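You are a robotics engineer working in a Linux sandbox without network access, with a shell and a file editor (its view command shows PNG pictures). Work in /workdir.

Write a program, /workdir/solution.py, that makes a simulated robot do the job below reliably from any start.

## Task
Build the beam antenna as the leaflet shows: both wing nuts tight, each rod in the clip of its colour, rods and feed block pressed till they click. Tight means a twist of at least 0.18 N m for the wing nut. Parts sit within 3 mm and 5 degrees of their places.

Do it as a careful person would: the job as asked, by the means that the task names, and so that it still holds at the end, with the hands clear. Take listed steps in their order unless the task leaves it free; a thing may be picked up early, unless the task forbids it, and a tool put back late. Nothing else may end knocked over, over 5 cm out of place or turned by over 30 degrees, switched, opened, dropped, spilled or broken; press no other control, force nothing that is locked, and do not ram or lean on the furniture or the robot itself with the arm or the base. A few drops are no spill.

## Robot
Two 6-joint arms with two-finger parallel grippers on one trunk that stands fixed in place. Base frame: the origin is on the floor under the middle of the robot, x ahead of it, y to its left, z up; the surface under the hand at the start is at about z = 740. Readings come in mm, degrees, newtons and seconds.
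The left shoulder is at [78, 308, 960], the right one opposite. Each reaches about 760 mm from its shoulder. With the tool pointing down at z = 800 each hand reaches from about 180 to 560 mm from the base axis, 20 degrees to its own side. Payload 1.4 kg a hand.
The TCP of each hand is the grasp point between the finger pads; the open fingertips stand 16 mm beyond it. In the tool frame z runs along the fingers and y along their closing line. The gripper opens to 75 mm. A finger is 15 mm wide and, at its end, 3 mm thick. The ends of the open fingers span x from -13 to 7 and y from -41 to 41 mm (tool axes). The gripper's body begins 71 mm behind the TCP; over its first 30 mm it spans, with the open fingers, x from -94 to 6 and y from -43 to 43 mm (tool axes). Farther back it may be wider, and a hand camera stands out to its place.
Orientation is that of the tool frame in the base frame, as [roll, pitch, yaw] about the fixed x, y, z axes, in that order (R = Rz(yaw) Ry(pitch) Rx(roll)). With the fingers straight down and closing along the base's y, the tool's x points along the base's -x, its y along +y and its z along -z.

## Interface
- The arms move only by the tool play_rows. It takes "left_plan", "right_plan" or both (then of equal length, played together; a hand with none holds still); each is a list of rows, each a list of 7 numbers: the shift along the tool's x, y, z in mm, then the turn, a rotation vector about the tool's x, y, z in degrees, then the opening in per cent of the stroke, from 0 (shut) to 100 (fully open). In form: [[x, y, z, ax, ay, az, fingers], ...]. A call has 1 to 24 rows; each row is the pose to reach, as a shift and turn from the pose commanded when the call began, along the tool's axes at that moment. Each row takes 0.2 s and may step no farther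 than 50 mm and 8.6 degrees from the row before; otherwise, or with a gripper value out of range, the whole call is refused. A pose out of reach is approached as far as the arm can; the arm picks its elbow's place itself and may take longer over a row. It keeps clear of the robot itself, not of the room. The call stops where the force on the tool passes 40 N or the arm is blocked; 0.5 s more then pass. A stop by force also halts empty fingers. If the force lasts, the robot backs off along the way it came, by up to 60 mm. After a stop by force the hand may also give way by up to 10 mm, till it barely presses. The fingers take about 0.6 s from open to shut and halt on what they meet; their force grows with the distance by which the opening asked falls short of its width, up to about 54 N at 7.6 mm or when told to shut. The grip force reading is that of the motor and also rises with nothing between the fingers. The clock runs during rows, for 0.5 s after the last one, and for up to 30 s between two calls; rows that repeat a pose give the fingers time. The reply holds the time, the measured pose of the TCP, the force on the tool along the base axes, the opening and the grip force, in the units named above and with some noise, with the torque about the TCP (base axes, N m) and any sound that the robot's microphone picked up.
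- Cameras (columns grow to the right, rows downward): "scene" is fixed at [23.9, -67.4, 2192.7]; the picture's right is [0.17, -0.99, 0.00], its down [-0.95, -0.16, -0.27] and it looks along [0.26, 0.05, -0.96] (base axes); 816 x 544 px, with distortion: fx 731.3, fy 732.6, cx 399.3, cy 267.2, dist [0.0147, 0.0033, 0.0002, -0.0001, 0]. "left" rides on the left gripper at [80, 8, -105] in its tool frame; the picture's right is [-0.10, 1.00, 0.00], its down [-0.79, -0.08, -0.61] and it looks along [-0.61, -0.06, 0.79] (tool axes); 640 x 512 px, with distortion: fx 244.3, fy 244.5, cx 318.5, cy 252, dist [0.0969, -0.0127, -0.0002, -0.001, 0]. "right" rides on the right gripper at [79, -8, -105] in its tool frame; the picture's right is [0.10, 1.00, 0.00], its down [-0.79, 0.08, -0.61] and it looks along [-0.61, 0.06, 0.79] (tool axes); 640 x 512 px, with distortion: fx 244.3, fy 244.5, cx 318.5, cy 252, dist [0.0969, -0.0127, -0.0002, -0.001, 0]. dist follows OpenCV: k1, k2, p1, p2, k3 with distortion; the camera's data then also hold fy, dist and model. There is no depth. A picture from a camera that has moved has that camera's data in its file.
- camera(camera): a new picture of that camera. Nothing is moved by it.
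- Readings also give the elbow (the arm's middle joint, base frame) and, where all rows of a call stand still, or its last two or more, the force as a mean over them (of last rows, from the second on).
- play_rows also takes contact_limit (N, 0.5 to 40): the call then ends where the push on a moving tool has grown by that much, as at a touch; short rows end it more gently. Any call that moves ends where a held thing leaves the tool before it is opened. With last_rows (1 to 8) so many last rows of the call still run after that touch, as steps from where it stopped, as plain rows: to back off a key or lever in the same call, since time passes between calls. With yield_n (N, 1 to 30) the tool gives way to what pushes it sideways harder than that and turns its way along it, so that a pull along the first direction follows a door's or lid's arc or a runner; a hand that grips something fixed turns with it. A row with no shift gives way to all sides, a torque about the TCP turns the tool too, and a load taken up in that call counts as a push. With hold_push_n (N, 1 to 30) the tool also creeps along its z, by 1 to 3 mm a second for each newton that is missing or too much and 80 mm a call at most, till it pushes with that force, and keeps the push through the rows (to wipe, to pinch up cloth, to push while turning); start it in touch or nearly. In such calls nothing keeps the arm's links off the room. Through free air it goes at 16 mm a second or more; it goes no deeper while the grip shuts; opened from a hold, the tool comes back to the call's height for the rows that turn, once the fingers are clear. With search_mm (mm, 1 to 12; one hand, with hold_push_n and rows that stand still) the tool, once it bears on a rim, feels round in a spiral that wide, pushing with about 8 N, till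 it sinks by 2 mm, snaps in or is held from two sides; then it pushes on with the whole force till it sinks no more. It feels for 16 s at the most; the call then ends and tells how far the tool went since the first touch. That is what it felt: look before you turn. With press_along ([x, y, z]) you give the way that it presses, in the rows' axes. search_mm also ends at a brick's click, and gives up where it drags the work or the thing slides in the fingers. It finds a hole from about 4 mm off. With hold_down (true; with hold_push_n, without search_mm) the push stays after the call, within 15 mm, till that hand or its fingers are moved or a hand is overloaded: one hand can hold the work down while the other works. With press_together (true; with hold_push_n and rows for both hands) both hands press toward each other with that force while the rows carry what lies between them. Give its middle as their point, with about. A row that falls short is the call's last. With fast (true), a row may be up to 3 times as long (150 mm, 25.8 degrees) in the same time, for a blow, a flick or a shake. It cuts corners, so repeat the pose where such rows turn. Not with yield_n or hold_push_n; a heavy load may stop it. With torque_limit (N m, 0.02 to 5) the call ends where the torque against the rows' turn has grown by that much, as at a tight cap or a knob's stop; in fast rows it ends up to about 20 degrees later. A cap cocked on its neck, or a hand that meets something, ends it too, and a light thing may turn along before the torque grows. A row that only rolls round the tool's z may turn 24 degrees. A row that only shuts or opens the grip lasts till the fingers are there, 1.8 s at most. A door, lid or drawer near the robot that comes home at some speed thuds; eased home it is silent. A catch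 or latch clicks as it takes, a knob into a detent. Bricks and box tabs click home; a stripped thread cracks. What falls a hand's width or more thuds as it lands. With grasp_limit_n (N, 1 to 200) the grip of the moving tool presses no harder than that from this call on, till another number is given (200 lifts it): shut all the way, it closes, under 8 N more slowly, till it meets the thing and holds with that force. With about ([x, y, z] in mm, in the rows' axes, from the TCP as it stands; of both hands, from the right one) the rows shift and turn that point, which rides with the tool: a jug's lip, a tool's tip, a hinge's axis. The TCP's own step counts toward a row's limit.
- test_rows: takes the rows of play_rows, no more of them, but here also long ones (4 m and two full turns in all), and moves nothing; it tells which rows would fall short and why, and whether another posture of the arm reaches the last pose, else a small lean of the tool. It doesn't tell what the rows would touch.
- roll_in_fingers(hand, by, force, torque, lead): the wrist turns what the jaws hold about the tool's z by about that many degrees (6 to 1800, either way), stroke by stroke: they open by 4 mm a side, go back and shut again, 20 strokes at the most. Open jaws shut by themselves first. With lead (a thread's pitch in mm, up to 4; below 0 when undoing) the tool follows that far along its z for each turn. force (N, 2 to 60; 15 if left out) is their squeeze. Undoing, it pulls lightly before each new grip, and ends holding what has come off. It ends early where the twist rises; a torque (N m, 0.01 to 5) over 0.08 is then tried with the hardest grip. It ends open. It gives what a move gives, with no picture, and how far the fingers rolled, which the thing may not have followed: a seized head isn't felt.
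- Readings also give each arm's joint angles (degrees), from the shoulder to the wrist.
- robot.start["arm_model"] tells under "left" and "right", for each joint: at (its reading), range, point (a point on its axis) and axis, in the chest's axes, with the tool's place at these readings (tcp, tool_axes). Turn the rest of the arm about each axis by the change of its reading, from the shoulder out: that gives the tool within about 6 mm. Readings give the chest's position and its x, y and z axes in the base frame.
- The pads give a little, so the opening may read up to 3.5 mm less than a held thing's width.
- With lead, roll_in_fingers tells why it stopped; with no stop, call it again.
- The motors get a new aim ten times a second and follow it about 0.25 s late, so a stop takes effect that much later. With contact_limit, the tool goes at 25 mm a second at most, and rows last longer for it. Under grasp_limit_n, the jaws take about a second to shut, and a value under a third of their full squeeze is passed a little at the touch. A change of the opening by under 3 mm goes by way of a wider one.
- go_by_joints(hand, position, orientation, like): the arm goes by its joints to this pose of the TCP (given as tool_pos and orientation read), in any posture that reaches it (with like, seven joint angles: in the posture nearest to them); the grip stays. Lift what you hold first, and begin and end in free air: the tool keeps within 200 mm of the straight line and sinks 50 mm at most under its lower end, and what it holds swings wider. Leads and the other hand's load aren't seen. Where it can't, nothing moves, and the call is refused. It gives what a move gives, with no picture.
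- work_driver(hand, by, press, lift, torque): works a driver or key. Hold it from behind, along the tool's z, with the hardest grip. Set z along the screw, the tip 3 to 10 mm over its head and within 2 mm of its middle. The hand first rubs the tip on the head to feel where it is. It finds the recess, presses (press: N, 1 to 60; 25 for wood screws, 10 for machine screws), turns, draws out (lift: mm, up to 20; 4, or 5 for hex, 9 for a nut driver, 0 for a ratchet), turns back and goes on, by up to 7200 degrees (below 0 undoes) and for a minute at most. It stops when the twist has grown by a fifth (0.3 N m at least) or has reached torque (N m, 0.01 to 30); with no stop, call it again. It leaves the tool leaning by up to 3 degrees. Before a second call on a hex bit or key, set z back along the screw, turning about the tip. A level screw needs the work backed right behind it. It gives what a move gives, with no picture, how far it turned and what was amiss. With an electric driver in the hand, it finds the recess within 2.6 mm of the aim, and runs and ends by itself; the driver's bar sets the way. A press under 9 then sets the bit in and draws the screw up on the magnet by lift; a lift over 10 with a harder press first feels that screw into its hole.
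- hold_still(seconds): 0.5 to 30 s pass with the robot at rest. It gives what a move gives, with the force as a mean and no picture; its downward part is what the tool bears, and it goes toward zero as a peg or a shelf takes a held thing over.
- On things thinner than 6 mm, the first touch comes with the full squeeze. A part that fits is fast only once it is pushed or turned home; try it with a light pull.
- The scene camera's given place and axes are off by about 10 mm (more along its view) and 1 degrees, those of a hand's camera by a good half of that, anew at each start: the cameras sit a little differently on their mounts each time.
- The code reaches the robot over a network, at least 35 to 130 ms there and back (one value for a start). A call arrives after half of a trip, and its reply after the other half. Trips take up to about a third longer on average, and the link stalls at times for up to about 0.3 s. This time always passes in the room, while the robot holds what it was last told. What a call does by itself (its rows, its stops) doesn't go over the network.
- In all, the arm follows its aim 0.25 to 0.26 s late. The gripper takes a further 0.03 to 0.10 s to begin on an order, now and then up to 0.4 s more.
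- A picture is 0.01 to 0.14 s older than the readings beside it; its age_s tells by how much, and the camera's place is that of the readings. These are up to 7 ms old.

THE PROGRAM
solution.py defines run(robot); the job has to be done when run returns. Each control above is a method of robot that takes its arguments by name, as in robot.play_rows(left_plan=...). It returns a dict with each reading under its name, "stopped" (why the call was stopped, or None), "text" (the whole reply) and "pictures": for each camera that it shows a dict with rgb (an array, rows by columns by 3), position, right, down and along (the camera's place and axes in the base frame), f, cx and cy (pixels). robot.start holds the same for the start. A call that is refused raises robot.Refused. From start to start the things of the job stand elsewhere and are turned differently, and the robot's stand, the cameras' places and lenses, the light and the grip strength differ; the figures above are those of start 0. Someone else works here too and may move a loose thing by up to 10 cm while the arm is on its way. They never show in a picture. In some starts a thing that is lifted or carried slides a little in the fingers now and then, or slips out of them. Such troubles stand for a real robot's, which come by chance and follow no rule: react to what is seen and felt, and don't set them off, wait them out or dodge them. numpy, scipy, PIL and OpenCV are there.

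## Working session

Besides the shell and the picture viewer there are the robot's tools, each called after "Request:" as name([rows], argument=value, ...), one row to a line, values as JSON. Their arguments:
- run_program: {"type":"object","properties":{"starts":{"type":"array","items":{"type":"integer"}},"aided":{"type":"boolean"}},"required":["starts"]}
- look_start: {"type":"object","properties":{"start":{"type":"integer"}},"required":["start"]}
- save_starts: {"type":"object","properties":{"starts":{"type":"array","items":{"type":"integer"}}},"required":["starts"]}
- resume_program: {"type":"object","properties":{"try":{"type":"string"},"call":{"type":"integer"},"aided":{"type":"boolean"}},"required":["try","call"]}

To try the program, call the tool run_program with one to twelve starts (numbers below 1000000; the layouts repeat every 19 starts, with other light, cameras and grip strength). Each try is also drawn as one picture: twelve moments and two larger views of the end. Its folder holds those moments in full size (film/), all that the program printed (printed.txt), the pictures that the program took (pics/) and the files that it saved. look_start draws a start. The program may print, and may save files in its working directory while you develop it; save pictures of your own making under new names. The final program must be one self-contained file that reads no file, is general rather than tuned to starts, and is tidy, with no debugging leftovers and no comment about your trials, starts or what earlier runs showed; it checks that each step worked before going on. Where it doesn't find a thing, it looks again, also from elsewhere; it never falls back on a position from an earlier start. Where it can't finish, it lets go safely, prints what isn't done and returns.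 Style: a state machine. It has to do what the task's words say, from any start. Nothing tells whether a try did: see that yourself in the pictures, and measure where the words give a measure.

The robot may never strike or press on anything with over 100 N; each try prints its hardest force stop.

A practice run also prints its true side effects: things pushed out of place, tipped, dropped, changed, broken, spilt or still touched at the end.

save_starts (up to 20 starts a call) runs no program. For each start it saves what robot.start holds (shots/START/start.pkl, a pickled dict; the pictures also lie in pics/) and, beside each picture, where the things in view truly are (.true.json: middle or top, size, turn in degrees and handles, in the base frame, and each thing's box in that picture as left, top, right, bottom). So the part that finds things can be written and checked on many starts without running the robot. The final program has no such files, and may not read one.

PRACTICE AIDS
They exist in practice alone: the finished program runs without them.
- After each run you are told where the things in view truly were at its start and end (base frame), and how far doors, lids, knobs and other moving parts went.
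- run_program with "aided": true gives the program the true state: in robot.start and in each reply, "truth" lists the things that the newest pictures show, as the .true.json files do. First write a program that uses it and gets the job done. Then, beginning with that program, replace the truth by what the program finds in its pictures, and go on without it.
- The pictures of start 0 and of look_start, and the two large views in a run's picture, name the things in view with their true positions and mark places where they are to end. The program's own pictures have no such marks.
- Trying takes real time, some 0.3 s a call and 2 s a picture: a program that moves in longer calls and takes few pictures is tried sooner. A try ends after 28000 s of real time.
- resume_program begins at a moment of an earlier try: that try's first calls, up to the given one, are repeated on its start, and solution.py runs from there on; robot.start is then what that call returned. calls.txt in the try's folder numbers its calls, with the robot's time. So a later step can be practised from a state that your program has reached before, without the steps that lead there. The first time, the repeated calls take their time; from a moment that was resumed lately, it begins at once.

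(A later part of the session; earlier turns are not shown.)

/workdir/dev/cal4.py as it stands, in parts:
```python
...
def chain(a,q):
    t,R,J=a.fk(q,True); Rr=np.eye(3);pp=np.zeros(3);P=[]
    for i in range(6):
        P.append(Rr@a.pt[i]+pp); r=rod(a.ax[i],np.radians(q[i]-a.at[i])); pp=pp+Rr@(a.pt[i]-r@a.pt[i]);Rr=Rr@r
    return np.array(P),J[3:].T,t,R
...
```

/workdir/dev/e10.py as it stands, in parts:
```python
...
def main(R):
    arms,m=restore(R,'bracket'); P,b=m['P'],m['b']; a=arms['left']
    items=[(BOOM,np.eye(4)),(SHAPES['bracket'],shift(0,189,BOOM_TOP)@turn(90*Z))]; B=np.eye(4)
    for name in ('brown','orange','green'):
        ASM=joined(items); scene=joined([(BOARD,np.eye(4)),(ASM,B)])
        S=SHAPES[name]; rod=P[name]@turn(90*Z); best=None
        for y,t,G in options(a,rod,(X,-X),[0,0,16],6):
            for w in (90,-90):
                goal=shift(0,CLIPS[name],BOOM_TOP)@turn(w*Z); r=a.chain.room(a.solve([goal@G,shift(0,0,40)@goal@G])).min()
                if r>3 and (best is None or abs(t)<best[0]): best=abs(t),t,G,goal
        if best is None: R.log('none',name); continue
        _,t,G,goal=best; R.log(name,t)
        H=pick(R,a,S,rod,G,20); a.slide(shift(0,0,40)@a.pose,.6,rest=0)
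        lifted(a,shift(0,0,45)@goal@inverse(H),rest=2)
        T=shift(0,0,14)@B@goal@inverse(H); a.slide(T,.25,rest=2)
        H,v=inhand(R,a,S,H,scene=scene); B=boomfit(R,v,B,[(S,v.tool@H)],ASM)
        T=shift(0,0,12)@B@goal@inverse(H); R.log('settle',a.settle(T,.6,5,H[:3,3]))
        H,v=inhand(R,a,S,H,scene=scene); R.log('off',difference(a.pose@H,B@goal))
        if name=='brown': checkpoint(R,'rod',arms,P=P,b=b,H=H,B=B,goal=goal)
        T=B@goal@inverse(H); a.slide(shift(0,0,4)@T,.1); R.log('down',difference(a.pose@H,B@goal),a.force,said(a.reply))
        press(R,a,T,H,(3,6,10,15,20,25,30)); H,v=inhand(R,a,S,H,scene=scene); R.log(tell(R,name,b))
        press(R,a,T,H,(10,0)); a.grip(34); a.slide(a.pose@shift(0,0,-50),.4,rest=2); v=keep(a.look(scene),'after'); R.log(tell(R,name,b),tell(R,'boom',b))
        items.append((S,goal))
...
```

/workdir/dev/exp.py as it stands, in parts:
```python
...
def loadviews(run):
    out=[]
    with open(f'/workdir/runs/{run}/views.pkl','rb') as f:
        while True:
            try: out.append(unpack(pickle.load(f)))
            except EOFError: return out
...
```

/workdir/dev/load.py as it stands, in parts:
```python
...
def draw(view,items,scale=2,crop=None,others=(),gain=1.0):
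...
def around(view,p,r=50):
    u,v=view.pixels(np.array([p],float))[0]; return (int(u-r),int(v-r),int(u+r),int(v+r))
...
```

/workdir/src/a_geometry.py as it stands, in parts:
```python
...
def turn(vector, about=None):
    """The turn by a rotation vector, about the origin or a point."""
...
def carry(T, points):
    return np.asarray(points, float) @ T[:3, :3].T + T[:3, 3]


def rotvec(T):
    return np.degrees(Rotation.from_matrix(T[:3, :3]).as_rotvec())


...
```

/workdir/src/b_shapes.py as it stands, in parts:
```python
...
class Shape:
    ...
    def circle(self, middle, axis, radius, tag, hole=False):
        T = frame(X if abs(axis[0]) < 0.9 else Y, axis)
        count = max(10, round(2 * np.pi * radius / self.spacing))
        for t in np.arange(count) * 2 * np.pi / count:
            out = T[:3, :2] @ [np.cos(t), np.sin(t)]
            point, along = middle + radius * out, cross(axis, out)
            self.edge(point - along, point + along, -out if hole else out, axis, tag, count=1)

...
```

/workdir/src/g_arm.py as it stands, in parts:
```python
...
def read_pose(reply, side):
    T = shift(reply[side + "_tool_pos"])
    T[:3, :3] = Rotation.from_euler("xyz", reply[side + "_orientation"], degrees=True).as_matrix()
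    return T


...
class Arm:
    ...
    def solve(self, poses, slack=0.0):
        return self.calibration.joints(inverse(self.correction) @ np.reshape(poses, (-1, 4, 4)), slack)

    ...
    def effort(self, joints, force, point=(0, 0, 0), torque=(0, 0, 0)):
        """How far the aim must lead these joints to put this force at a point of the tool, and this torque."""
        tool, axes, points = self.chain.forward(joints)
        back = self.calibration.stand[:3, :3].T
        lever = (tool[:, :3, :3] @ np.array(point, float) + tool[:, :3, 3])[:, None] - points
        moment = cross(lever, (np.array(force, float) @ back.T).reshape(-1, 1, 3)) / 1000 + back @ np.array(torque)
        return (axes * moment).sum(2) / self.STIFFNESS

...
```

```bash
cd /workdir; sed -i 's/rod=P\[name\]@turn(90\*Z)/rod=P[name]/' dev/e10.py; cd dev; cat > t2.py <<'EOF'
from exp import *
n,arms,m=pickle.load(open('cp_rod.pkl','rb')); a=arms['left']; print(a.calibration.values[:30].reshape(5,6)); print(np.sqrt(np.diag(a.calibration.covariance))[:30].reshape(5,6))
calls=pickle.load(open('../runs/019_start0/calls.pkl','rb'))
for name,k,r in calls[-8:]:
    if 'left_tool_pos' in r:
        q=a.chain.solve(read_pose(r,'left')[None]); print(q[0],r['left_wrist_force'],a.effort(q,-np.array(r['left_wrist_force']),[0,0,26])[0]*a.STIFFNESS)
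EOF
python t2.py
```

```text
[[16.36  2.42 -4.15  0.09 -1.25 -0.06]
 [ 0.04  1.04 -0.26  3.38  0.12  0.89]
 [ 0.    0.    0.1   1.53  0.12 -0.  ]
 [-0.2  -0.05 -0.06 -0.05 -0.11 -0.05]
 [-0.11  0.46  0.18  0.38 -0.33 -0.23]]
[[0.55 0.35 1.81 0.08 0.1  1.56]
 [1.56 0.61 0.73 0.47 0.09 0.22]
 [0.1  0.06 0.16 0.33 0.65 0.7 ]
 [0.01 0.01 0.02 0.02 0.02 0.02]
 [0.12 0.61 0.16 0.45 0.68 0.15]]
[37.92 49.07 67.11 46.38 96.32 36.  ] [0.4, -0.7, 4.0] [-0.12  2.08  1.43  0.4   0.06 -0.05]
[38.15 48.99 67.91 45.28 95.98 35.98] [0.7, -2.5, 4.3] [-0.74  2.44  1.96  0.78  0.3  -0.13]
[38.04 48.95 68.31 44.92 95.95 35.88] [0.3, -1.1, 10.1] [-0.27  5.13  3.31  0.77  0.16 -0.09]
[38.37 48.96 68.55 44.68 95.99 36.01] [0.3, -0.8, 15.4] [-0.1   7.73  4.83  1.    0.12 -0.1 ]
[38.14 48.77 69.31 44.34 95.77 35.93] [-0.2, -0.1, 18.0] [ 0.03  8.85  5.31  0.9   0.1  -0.08]
[38.18 49.35 68.82 45.09 95.72 35.93] [0.3, -0.6, 22.9] [ 0.03 11.32  6.9   1.25  0.13 -0.12]
[38.3  49.79 68.9  45.1  95.6  36.06] [1.3, -0.5, 27.0] [ 0.42 13.39  8.25  1.57  0.02 -0.12]
[38.18 48.64 68.77 44.63 95.64 36.11] [-0.2, 1.1, 7.6] [ 0.43  3.63  2.    0.18 -0.11  0.01]
```

Request:
resume_program(try="012_start0", call=49, aided=true)

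```text
start 0: the program ran to its end; ended at 148 s after 52 calls; force stops 0; side effects: antenna orange is still touched; picture: runs/020_start0/film.png
truly, at the start (base frame, mm): mast bracket middle [349.0, -61.0, 758.0], turned 78.0 degrees; black antenna rod middle [350.0, 131.0, 768.0], turned 112.0 degrees; white antenna rod middle [565.0, -177.0, 768.0], turned 167.0 degrees; brown antenna rod middle [536.0, 197.0, 764.0], turned 5.0 degrees; red antenna rod middle [492.0, -386.0, 764.0], turned -18.0 degrees; orange antenna rod middle [305.0, 249.0, 764.0], turned 140.0 degrees; yellow antenna rod middle [593.0, -388.0, 764.0], turned 168.0 degrees; green antenna rod middle [547.0, 352.0, 764.0], turned -104.0 degrees; blue antenna rod middle [382.0, -430.0, 764.0], turned -177.0 degrees; purple feed block middle [369.0, -215.0, 767.0], turned 140.0 degrees; wing nut middle [532.0, 28.0, 762.0], turned 104.0 degrees; wing nut middle [389.0, -168.0, 762.0], turned 59.0 degrees; teal t-shirt middle [379.0, 585.0, 778.0], its own corners (two of the hem, then the upper outer ends) [[388.0, 707.0, 746.0], [369.0, 559.0, 745.0], [436.0, 579.0, 745.0], [403.0, 623.0, 750.0]], the middle of its top edge [405.0, 628.0, 770.0], 18% lying open; laundry basket middle [375.0, 590.0, 780.0], turned -90.0 degrees; antenna boom middle [460.0, -30.0, 782.0], turned -90.0 degrees; beam antenna work board middle [435.0, -30.0, 759.0], turned -90.0 degrees
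truly, at the end (base frame, mm): mast bracket middle [459.0, 159.0, 792.0], turned 90.0 degrees; black antenna rod middle [350.0, 131.0, 768.0], turned 112.0 degrees; white antenna rod middle [565.0, -177.0, 768.0], turned 167.0 degrees; brown antenna rod middle [466.0, -8.0, 804.0], turned 90.0 degrees; red antenna rod middle [492.0, -386.0, 764.0], turned -18.0 degrees; orange antenna rod middle [459.0, -98.0, 799.0], turned 90.0 degrees; yellow antenna rod middle [593.0, -388.0, 764.0], turned 168.0 degrees; green antenna rod middle [547.0, 352.0, 764.0], turned -104.0 degrees; blue antenna rod middle [382.0, -430.0, 764.0], turned -177.0 degrees; purple feed block middle [369.0, -215.0, 767.0], turned 140.0 degrees; wing nut middle [532.0, 28.0, 762.0], turned 104.0 degrees; wing nut middle [389.0, -168.0, 762.0], turned 59.0 degrees; antenna boom middle [459.0, -30.0, 782.0], turned -90.0 degrees; beam antenna work board middle [435.0, -30.0, 759.0], turned -90.0 degrees; beam antenna leaflet middle [750.0, 3.0, 873.0], turned -89.0 degrees
checkpoint rod 63
H,scene=scene); R.log(tell(R,name,b))
    ~~~~~^^^^^^^^^^^^^^^^^^^^^^^^^^^^^^
  File "/workdir/dev/e10.py", line 7, in press
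    a.play([a.aim+(aim-a.aim)*(i+1)/rows for i in range(rows)]); R.log('press',F,difference(a.pose@H,T@H),a.force,a.opening,said(a.reply))
    ~~~~~~^^^^^^^^^^^^^^^^^^^^^^^^^^^^^^^^^^^^^^^^^^^^^^^^^^^^^
  File "/workdir/src/g_arm.py", line 93, in play
    raise Trouble(f"the {self.side} arm stopped: {self.reply['stopped'] or 'out of reach'}")
load.Trouble: the left arm stopped: stopped in row 3 (left hand): the arm was blocked; the commanded pose is now the measured one

cpu 2 t 147.5
```

```bash
cd /workdir; cat runs/020_start0/log.txt | cut -c1-200 | tail -82
```

```text
[49 0] brown 10
[51 79.7] seen 0.83 [ 0.22  0.18 -0.19  0.29 -0.17  0.12]
[52 81.7] at [0.16 0.02 0.14 0.07 0.14 0.17]
[53 83.3] grip 19.0 54.1 [-0.8  0.1  1.9]
[55 85.3] in hand 0.86 [-0.31 -0.04  0.37 -0.01 -0.02 -0.18] fixture 0.63 [-0.62  0.17  0.24  0.07 -0.12 -0.03]
[59 93.3] in hand 0.85 [-0.51 -0.06  0.82  0.03 -0.17  0.21] fixture 0.75 [ 0.11  0.39  0.01 -0.08  0.01 -0.08]
[59 93.3] boom 0.76 [-0.34 -0.15  0.15]
[62 96.9] settle [ 0.12 -0.36  0.37 -0.41 -0.56  0.7 ]
[63 96.9] in hand 0.84 [-0.57  0.01  0.73 -0.03 -3.24 -0.1 ] fixture 0.75 [ 0.1   0.72 -0.18  0.    0.05 -0.06]
[63 96.9] off [ 0.35  0.26 10.67  0.45 -2.63 -0.62]
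[64 99.0] down [-0.1  -0.85  6.44 -0.15 -0.07  0.08] [-1.1 -0.5  0.7] {'stopped': None, 't': 99.0}
[65 100.3] press 3 [ 0.33 -0.42  6.14 -0.35 -0.23  0.  ] [ 1.7 -1.4  8.5] 19.0 {'stopped': None, 't': 100.3}
[66 101.4] press 6 [-0.76 -1.16  4.96 -0.26 -0.06  0.02] [-0.1  0.9  8.8] 19.0 {'stopped': None, 't': 101.4}
[67 102.6] press 10 [ 0.49  0.19  3.91 -0.21 -0.01  0.12] [-0.4 -0.6 11.2] 19.0 {'stopped': None, 't': 102.6}
[68 103.8] press 15 [ 0.37  0.23  2.53 -0.13  0.07  0.04] [ 1.5  0.7 16.8] 19.0 {'stopped': None, 't': 103.8}
[69 104.9] press 20 [-1.78 -1.04  1.16 -0.03  0.36 -0.2 ] [ 0.3 -0.7 19.7] 19.0 {'stopped': None, 't': 104.9}
[70 106.2] press 25 [-3.26  1.42 -0.61  0.06  0.65 -0.07] [ 0.6  0.  22.2] 19.0 {'stopped': None, 't': 106.2}
[71 107.4] press 30 [-4.8   1.62 -5.49  0.46  1.13 -0.05] [ 2.3 -0.9 29. ] 19.0 {'stopped': None, 't': 107.4}
[72 107.4] in hand 0.84 [-0.   -0.01 -0.08  0.03  1.11 -0.01] fixture 0.2 [-2.6  -1.74  3.52  0.11 -0.03  0.59]
[72 107.4] [([-3.0, 22.0, 806.0], 90.0, 3)]
[73 108.7] press 10 [-1.96 -1.2   4.71 -0.38 -0.14 -0.03] [ 1.3 -0.5  9.9] 19.0 {'stopped': None, 't': 108.7}
[74 109.8] press 0 [-1.24 -0.68  6.69 -0.4  -0.23  0.06] [-2.9  2.7  0.8] 19.0 {'stopped': None, 't': 109.8}
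[77 113.3] [([7.0, 22.0, 804.0], 90.0, 43)] [([0.0, 0.0, 782.0], -90.0, 0)]
[77 113.3] orange 25
[79 117.3] seen 0.85 [ 0.4  -0.09 -0.3  -0.07 -0.15 -0.06]
[82 121.7] at [-0.16  0.19 -1.06  0.38 -0.13  0.25]
[83 123.6] grip 19.2 54.1 [-0.1  0.   1. ]
[85 125.6] in hand 0.84 [-0.81  0.02  0.61 -0.18 -0.1   0.36] fixture 0.81 [-0.12 -0.39  0.27 -0.05 -0.03  0.11]
[89 133.4] in hand 0.82 [ 0.21  0.01 -0.25  0.03  0.34  0.07] fixture 0.7 [ 0.67 -0.47  0.16 -0.21 -0.19  0.02]
[89 133.4] boom 0.69 [-0.23 -0.11 -0.  ]
[92 137.0] settle [ 0.02 -0.22  0.5   0.07 -0.01 -0.01]
[93 137.0] in hand 0.84 [-0.04 -0.   -0.08  0.03 -0.06  0.01] fixture 0.71 [-0.04 -0.06 -0.26 -0.06 -0.04  0.02]
[93 137.0] off [-0.66  0.17 11.36 -0.09  0.06  0.01]
[94 138.7] down [-0.66 -0.13  5.3  -0.02 -0.07 -0.16] [ 0.2 -1.4 -0.2] {'stopped': None, 't': 138.7}
[95 140.0] press 3 [ 0.4   1.17 -0.5  -0.08 -0.15 -0.12] [-1.4  0.   2.7] 19.0 {'stopped': None, 't': 140.0, 'heard': 'snap'}
[96 141.1] press 6 [-0.83  0.47 -1.3   0.1   0.06 -0.21] [-1.3  1.   5.3] 19.0 {'stopped': None, 't': 141.1}
[97 142.3] press 10 [-2.05 -0.77 -2.61  0.09  0.36 -0.29] [ 1.7 -1.8 11.3] 19.0 {'stopped': None, 't': 142.3}
[98 143.4] press 15 [-4.63 -0.12 -3.93  0.25  0.66 -0.53] [ 2.6 -2.6 12.8] 19.0 {'stopped': None, 't': 143.4}
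[99 144.7] press 20 [-7.75 -0.25 -7.84  0.51  1.15 -0.71] [ 2.  -3.2 20.2] 19.0 {'stopped': None, 't': 144.7}
[100 145.9] press 25 [-7.64  0.47 -9.11  0.5   1.46 -0.71] [ 2.4 -3.9 23.1] 19.0 {'stopped': None, 't': 145.9}
[101 147.5] Traceback (most recent call last):
  File "/workdir/dev/exp.py", line 50, in run
    try: f(R)
         ~^^^
  File "/workdir/dev/e10.py", line 28, in main
    press(R,a,T,H,(3,6,10,15,20,25,30)); H,v=inhand(R,a,S,H,scene=scene); R.log(tell(R,name,b))
    ~~~~~^^^^^^^^^^^^^^^^^^^^^^^^^^^^^^
  File "/workdir/dev/e10.py", line 7, in press
    a.play([a.aim+(aim-a.aim)*(i+1)/rows for i in range(rows)]); R.log('press',F,difference(a.pose@H,T@H),a.force,a.opening,said(a.reply))
    ~~~~~~^^^^^^^^^^^^^^^^^^^^^^^^^^^^^^^^^^^^^^^^^^^^^^^^^^^^^
  File "/workdir/src/g_arm.py", line 93, in play
    raise Trouble(f"the {self.side} arm stopped: {self.reply['stopped'] or 'out of reach'}")
load.Trouble: the left arm stopped: stopped in row 3 (left hand): the arm was blocked; the commanded pose is now the measured one
```

```bash
cd /workdir/dev; cat > t2.py <<'EOF'
from exp import *
vs=loadviews('020_start0'); ims=[]
for i,v in enumerate(vs):
    if isinstance(v.note,tuple) and i in (2,3,4,9):
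        name='brown' if i<6 else 'orange'; H=v.note[1]; print(i,H[:3,3],rotvec(H))
        ims.append(draw(v,[(SHAPES[name],v.tool@H),(BOOM,np.eye(4))],5,around(v,carry(v.tool@H,[0,0,10]),55),gain=1.5))
cv2.imwrite('../v/s.png',np.vstack([np.hstack(ims[:2]),np.hstack(ims[2:4])]))
EOF
python t2.py
```

```text
2 [ 1.67 -0.09 25.59] [-121.99 -122.27   10.57]
3 [ 0.45 -0.07 26.41] [-123.86 -123.91    7.22]
4 [ 0.68 -0.09 26.31] [-123.26 -123.3     8.35]
9 [ 6.32  0.11 25.46] [-113.64 -113.74   25.64]
```

View /workdir/v/s.png

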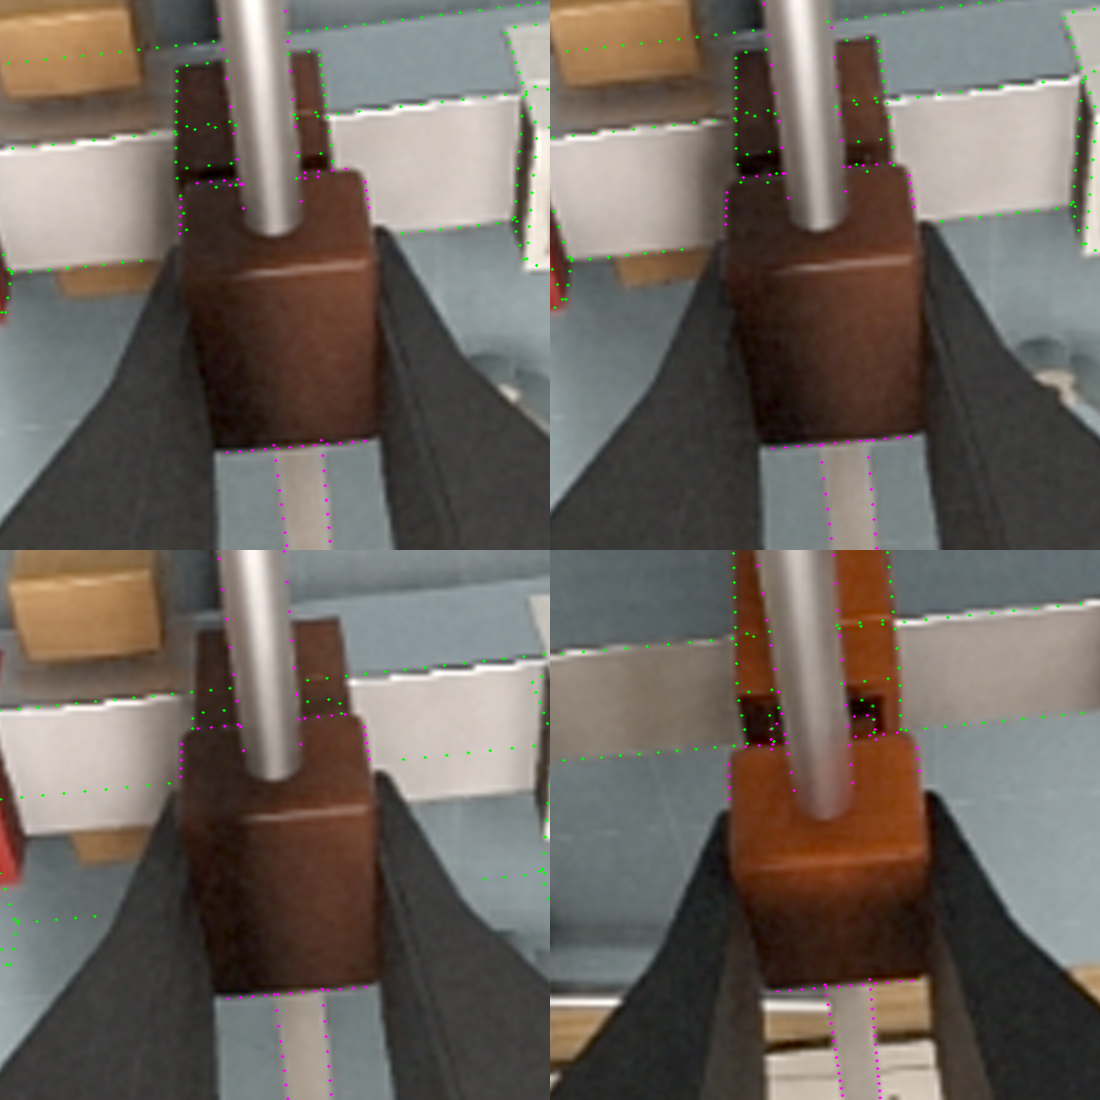

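```bash
cd /workdir
cd dev; cat > t2.py <<'EOF'
from exp import *
im=np.full((4*250,5*330,3),255,np.uint8)
col=dict(black=(0,0,0),white=(170,170,170),brown=(20,60,120),red=(0,0,255),orange=(0,140,255),yellow=(0,220,220),green=(0,160,0),blue=(255,0,0),purple=(200,0,160),wing=(255,200,0),mast=(120,120,60))
for s in range(19):
    T={}
    for f in sorted(_g.glob(f'../shots/{s}/pics/*.true.json')) if 0 else __import__('glob').glob(f'../shots/{s}/pics/*.true.json'):
        for t in json.load(open(f))['things']: T[(t['name'],tuple(t['centre']))]=t
    T=list(T.values()); b=np.array([t for t in T if t['name']=='antenna boom'][0]['centre'])*[1,1,0]
    px=lambda p:(int(s%5*330+185-p[1]*.28),int(s//5*250+105-p[0]*.28))
    def poly(P,c,w=1): cv2.polylines(im,[np.array([px(p) for p in P])],True,c,w)
    poly([(-195,-430),(145,-430),(145,430),(-195,430)],(200,200,200)); poly([(0,-234),(0,234)],(100,100,100),3)
    for c,y in CLIPS.items(): poly([(-LENGTHS[c]/2,y),(LENGTHS[c]/2,y)],(220,220,220))
    for y in (300,-300): cv2.circle(im,px(np.array([60,y,0])-b),3,(0,0,0),1)
    cv2.putText(im,str(s),(s%5*330+5,s//5*250+15),0,.5,(0,0,0))
    for t in T:
        c=np.array(t['centre'])-b; k=t['name'].split()[0]
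        if 'size' not in t or 'board' in t['name'] or 'boom' in t['name']: 
            if 'shirt' in t['name']: cv2.circle(im,px(c),5,(0,100,100),1)
            continue
        R=turn(t.get('yaw',0)*Z); h=np.array(t['size'])/2
        if 'rod' in t['name']: poly(carry(R,[(0,-h[1],0),(0,h[1],0)])+c,col[k]); h[1]=14
        poly(carry(R,[(-h[0],-h[1],0),(h[0],-h[1],0),(h[0],h[1],0),(-h[0],h[1],0)])+c,col.get(k,(150,190,150)),2 if k in col else 1)
        if t.get('tilt',0)>3 and k in col: cv2.putText(im,str(t['tilt']),px(c+[-10,-18,0]),0,.35,(0,0,200))
cv2.imwrite('../v/s.png',im)
EOF
python t2.py
```

```text
Traceback (most recent call last):
  File "/workdir/dev/t2.py", line 8, in <module>
    T=list(T.values()); b=np.array([t for t in T if t['name']=='antenna boom'][0]['centre'])*[1,1,0]
                                   ~~~~~~~~~~~~~~~~~~~~~~~~~~~~~~~~~~~~~~~~~~~^^^
IndexError: list index out of range
```

View /workdir/v/s.png

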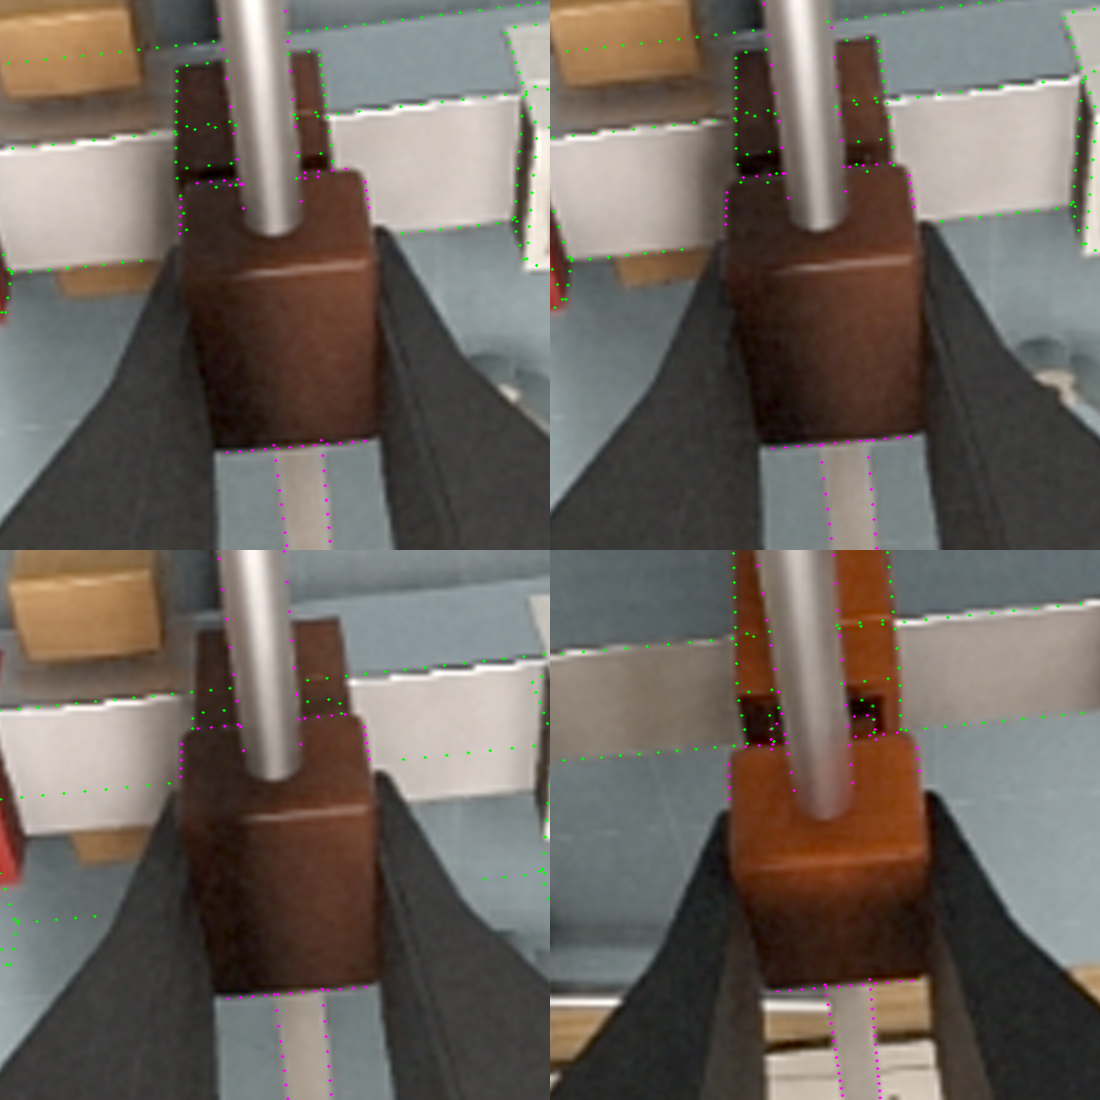

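```bash
cd /workdir/dev; sed -n 1,22p ba4.py | grep -A16 'def truth'; python - <<'EOF'
import glob,json
for s in range(38):
    n=set()
    for f in glob.glob(f'../shots/{s}/pics/*.true.json'): n|={t['name'] for t in json.load(open(f))['things']}
    if 'antenna boom' not in n: print(s,'no boom',[x for x in n if 'board' in x])
EOF
sed -i "s/b=np.array(\[t for t in T if t\['name'\]=='antenna boom'\]\[0\]\['centre'\])\*\[1,1,0\]/b=np.array([t for t in T if 'work board' in t['name']][0]['centre'])*[1,1,0]+[25,0,0]/" t2.py; python t2.py && echo ok
```

```text
def truth(s):
    T={}
    for t in json.load(open(f'../shots/{s}/pics/000_scene.true.json'))['things']: T.setdefault(t['name'],[]).append(t)
    return T
RP=dict(hx=10,hy=14,hz0=8,hz1=24,r=1.2,px=5,py=6,bz=16,br=2.5,sx=6,sy=9,six=4,siy=6.5,sz=32,sz0=24)
def rodm(p,sp,a):
    g=type('P',(),p); s=CS(1.5,sp); L,white=a
    s.box((-g.hx,-g.hy,g.hz0),(g.hx,g.hy,g.hz1),'hub',g.r)
    s.box((-g.px,-g.py,0),(g.px,g.py,g.hz0+.5),'plug')
    s.spacing=3
    for k in(-1,1): s.cylinder((0,k*g.hy,g.bz),(0,k*L/2,g.bz),g.br,'bar',(False,True))
    s.spacing=1.5
    if white: s.socket((0,0),(g.sx,g.sy),(g.six,g.siy),g.hz1,g.sz,'socket')
    return s.done()
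NP=dict(r=6,h=9,b=2.8,t=1.2,x0=5,z0=1.5,x1=10,z1=4,x2=16,z2=12,x3=15.5,z3=20,x4=11.5,z4=20,x5=5,z5=9)
def nutm(p,sp,a):
    g=type('P',(),p); s=CS(1.0,sp)
16 no boom []
20 no boom []Traceback (most recent call last):
  File "/workdir/dev/t2.py", line 8, in <module>
    T=list(T.values()); b=np.array([t for t in T if 'work board' in t['name']][0]['centre'])*[1,1,0]+[25,0,0]
                                   ~~~~~~~~~~~~~~~~~~~~~~~~~~~~~~~~~~~~~~~~~~~^^^
IndexError: list index out of range
```

```bash
cd /workdir/dev; cat > truth.py <<'EOF'
import glob,json,numpy as np
def layout(s):
    """things of a start in the bench frame, and the bench origin"""
    T={}
    for k in (s%19,s%19+19):
        for f in glob.glob(f'/workdir/shots/{k}/pics/*.true.json'):
            for t in json.load(open(f))['things']:
                if not any(u['name']==t['name'] and np.abs(np.subtract(u['centre'],t['centre'])).max()<15 for u in T.values()): T[len(T)]=t
    T=list(T.values()); b=np.array([t for t in T if t['name']=='antenna boom'][0]['centre'])*[1,1,0]
    return [dict(t,centre=np.array(t['centre'])-b) for t in T],b
EOF
python - <<'EOF'
s=open('t2.py').read()
i=s.index("    T={}\n"); j=s.index("    px=lambda")
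s=s[:i]+"    T,b=layout(s)\n"+s[j:]
s=s.replace("c=np.array(t['centre'])-b;","c=t['centre'];").replace("from exp import *","from exp import *\nfrom truth import layout")
open('t2.py','w').write(s)
EOF
python t2.py && echo ok
```

```text
ok
```

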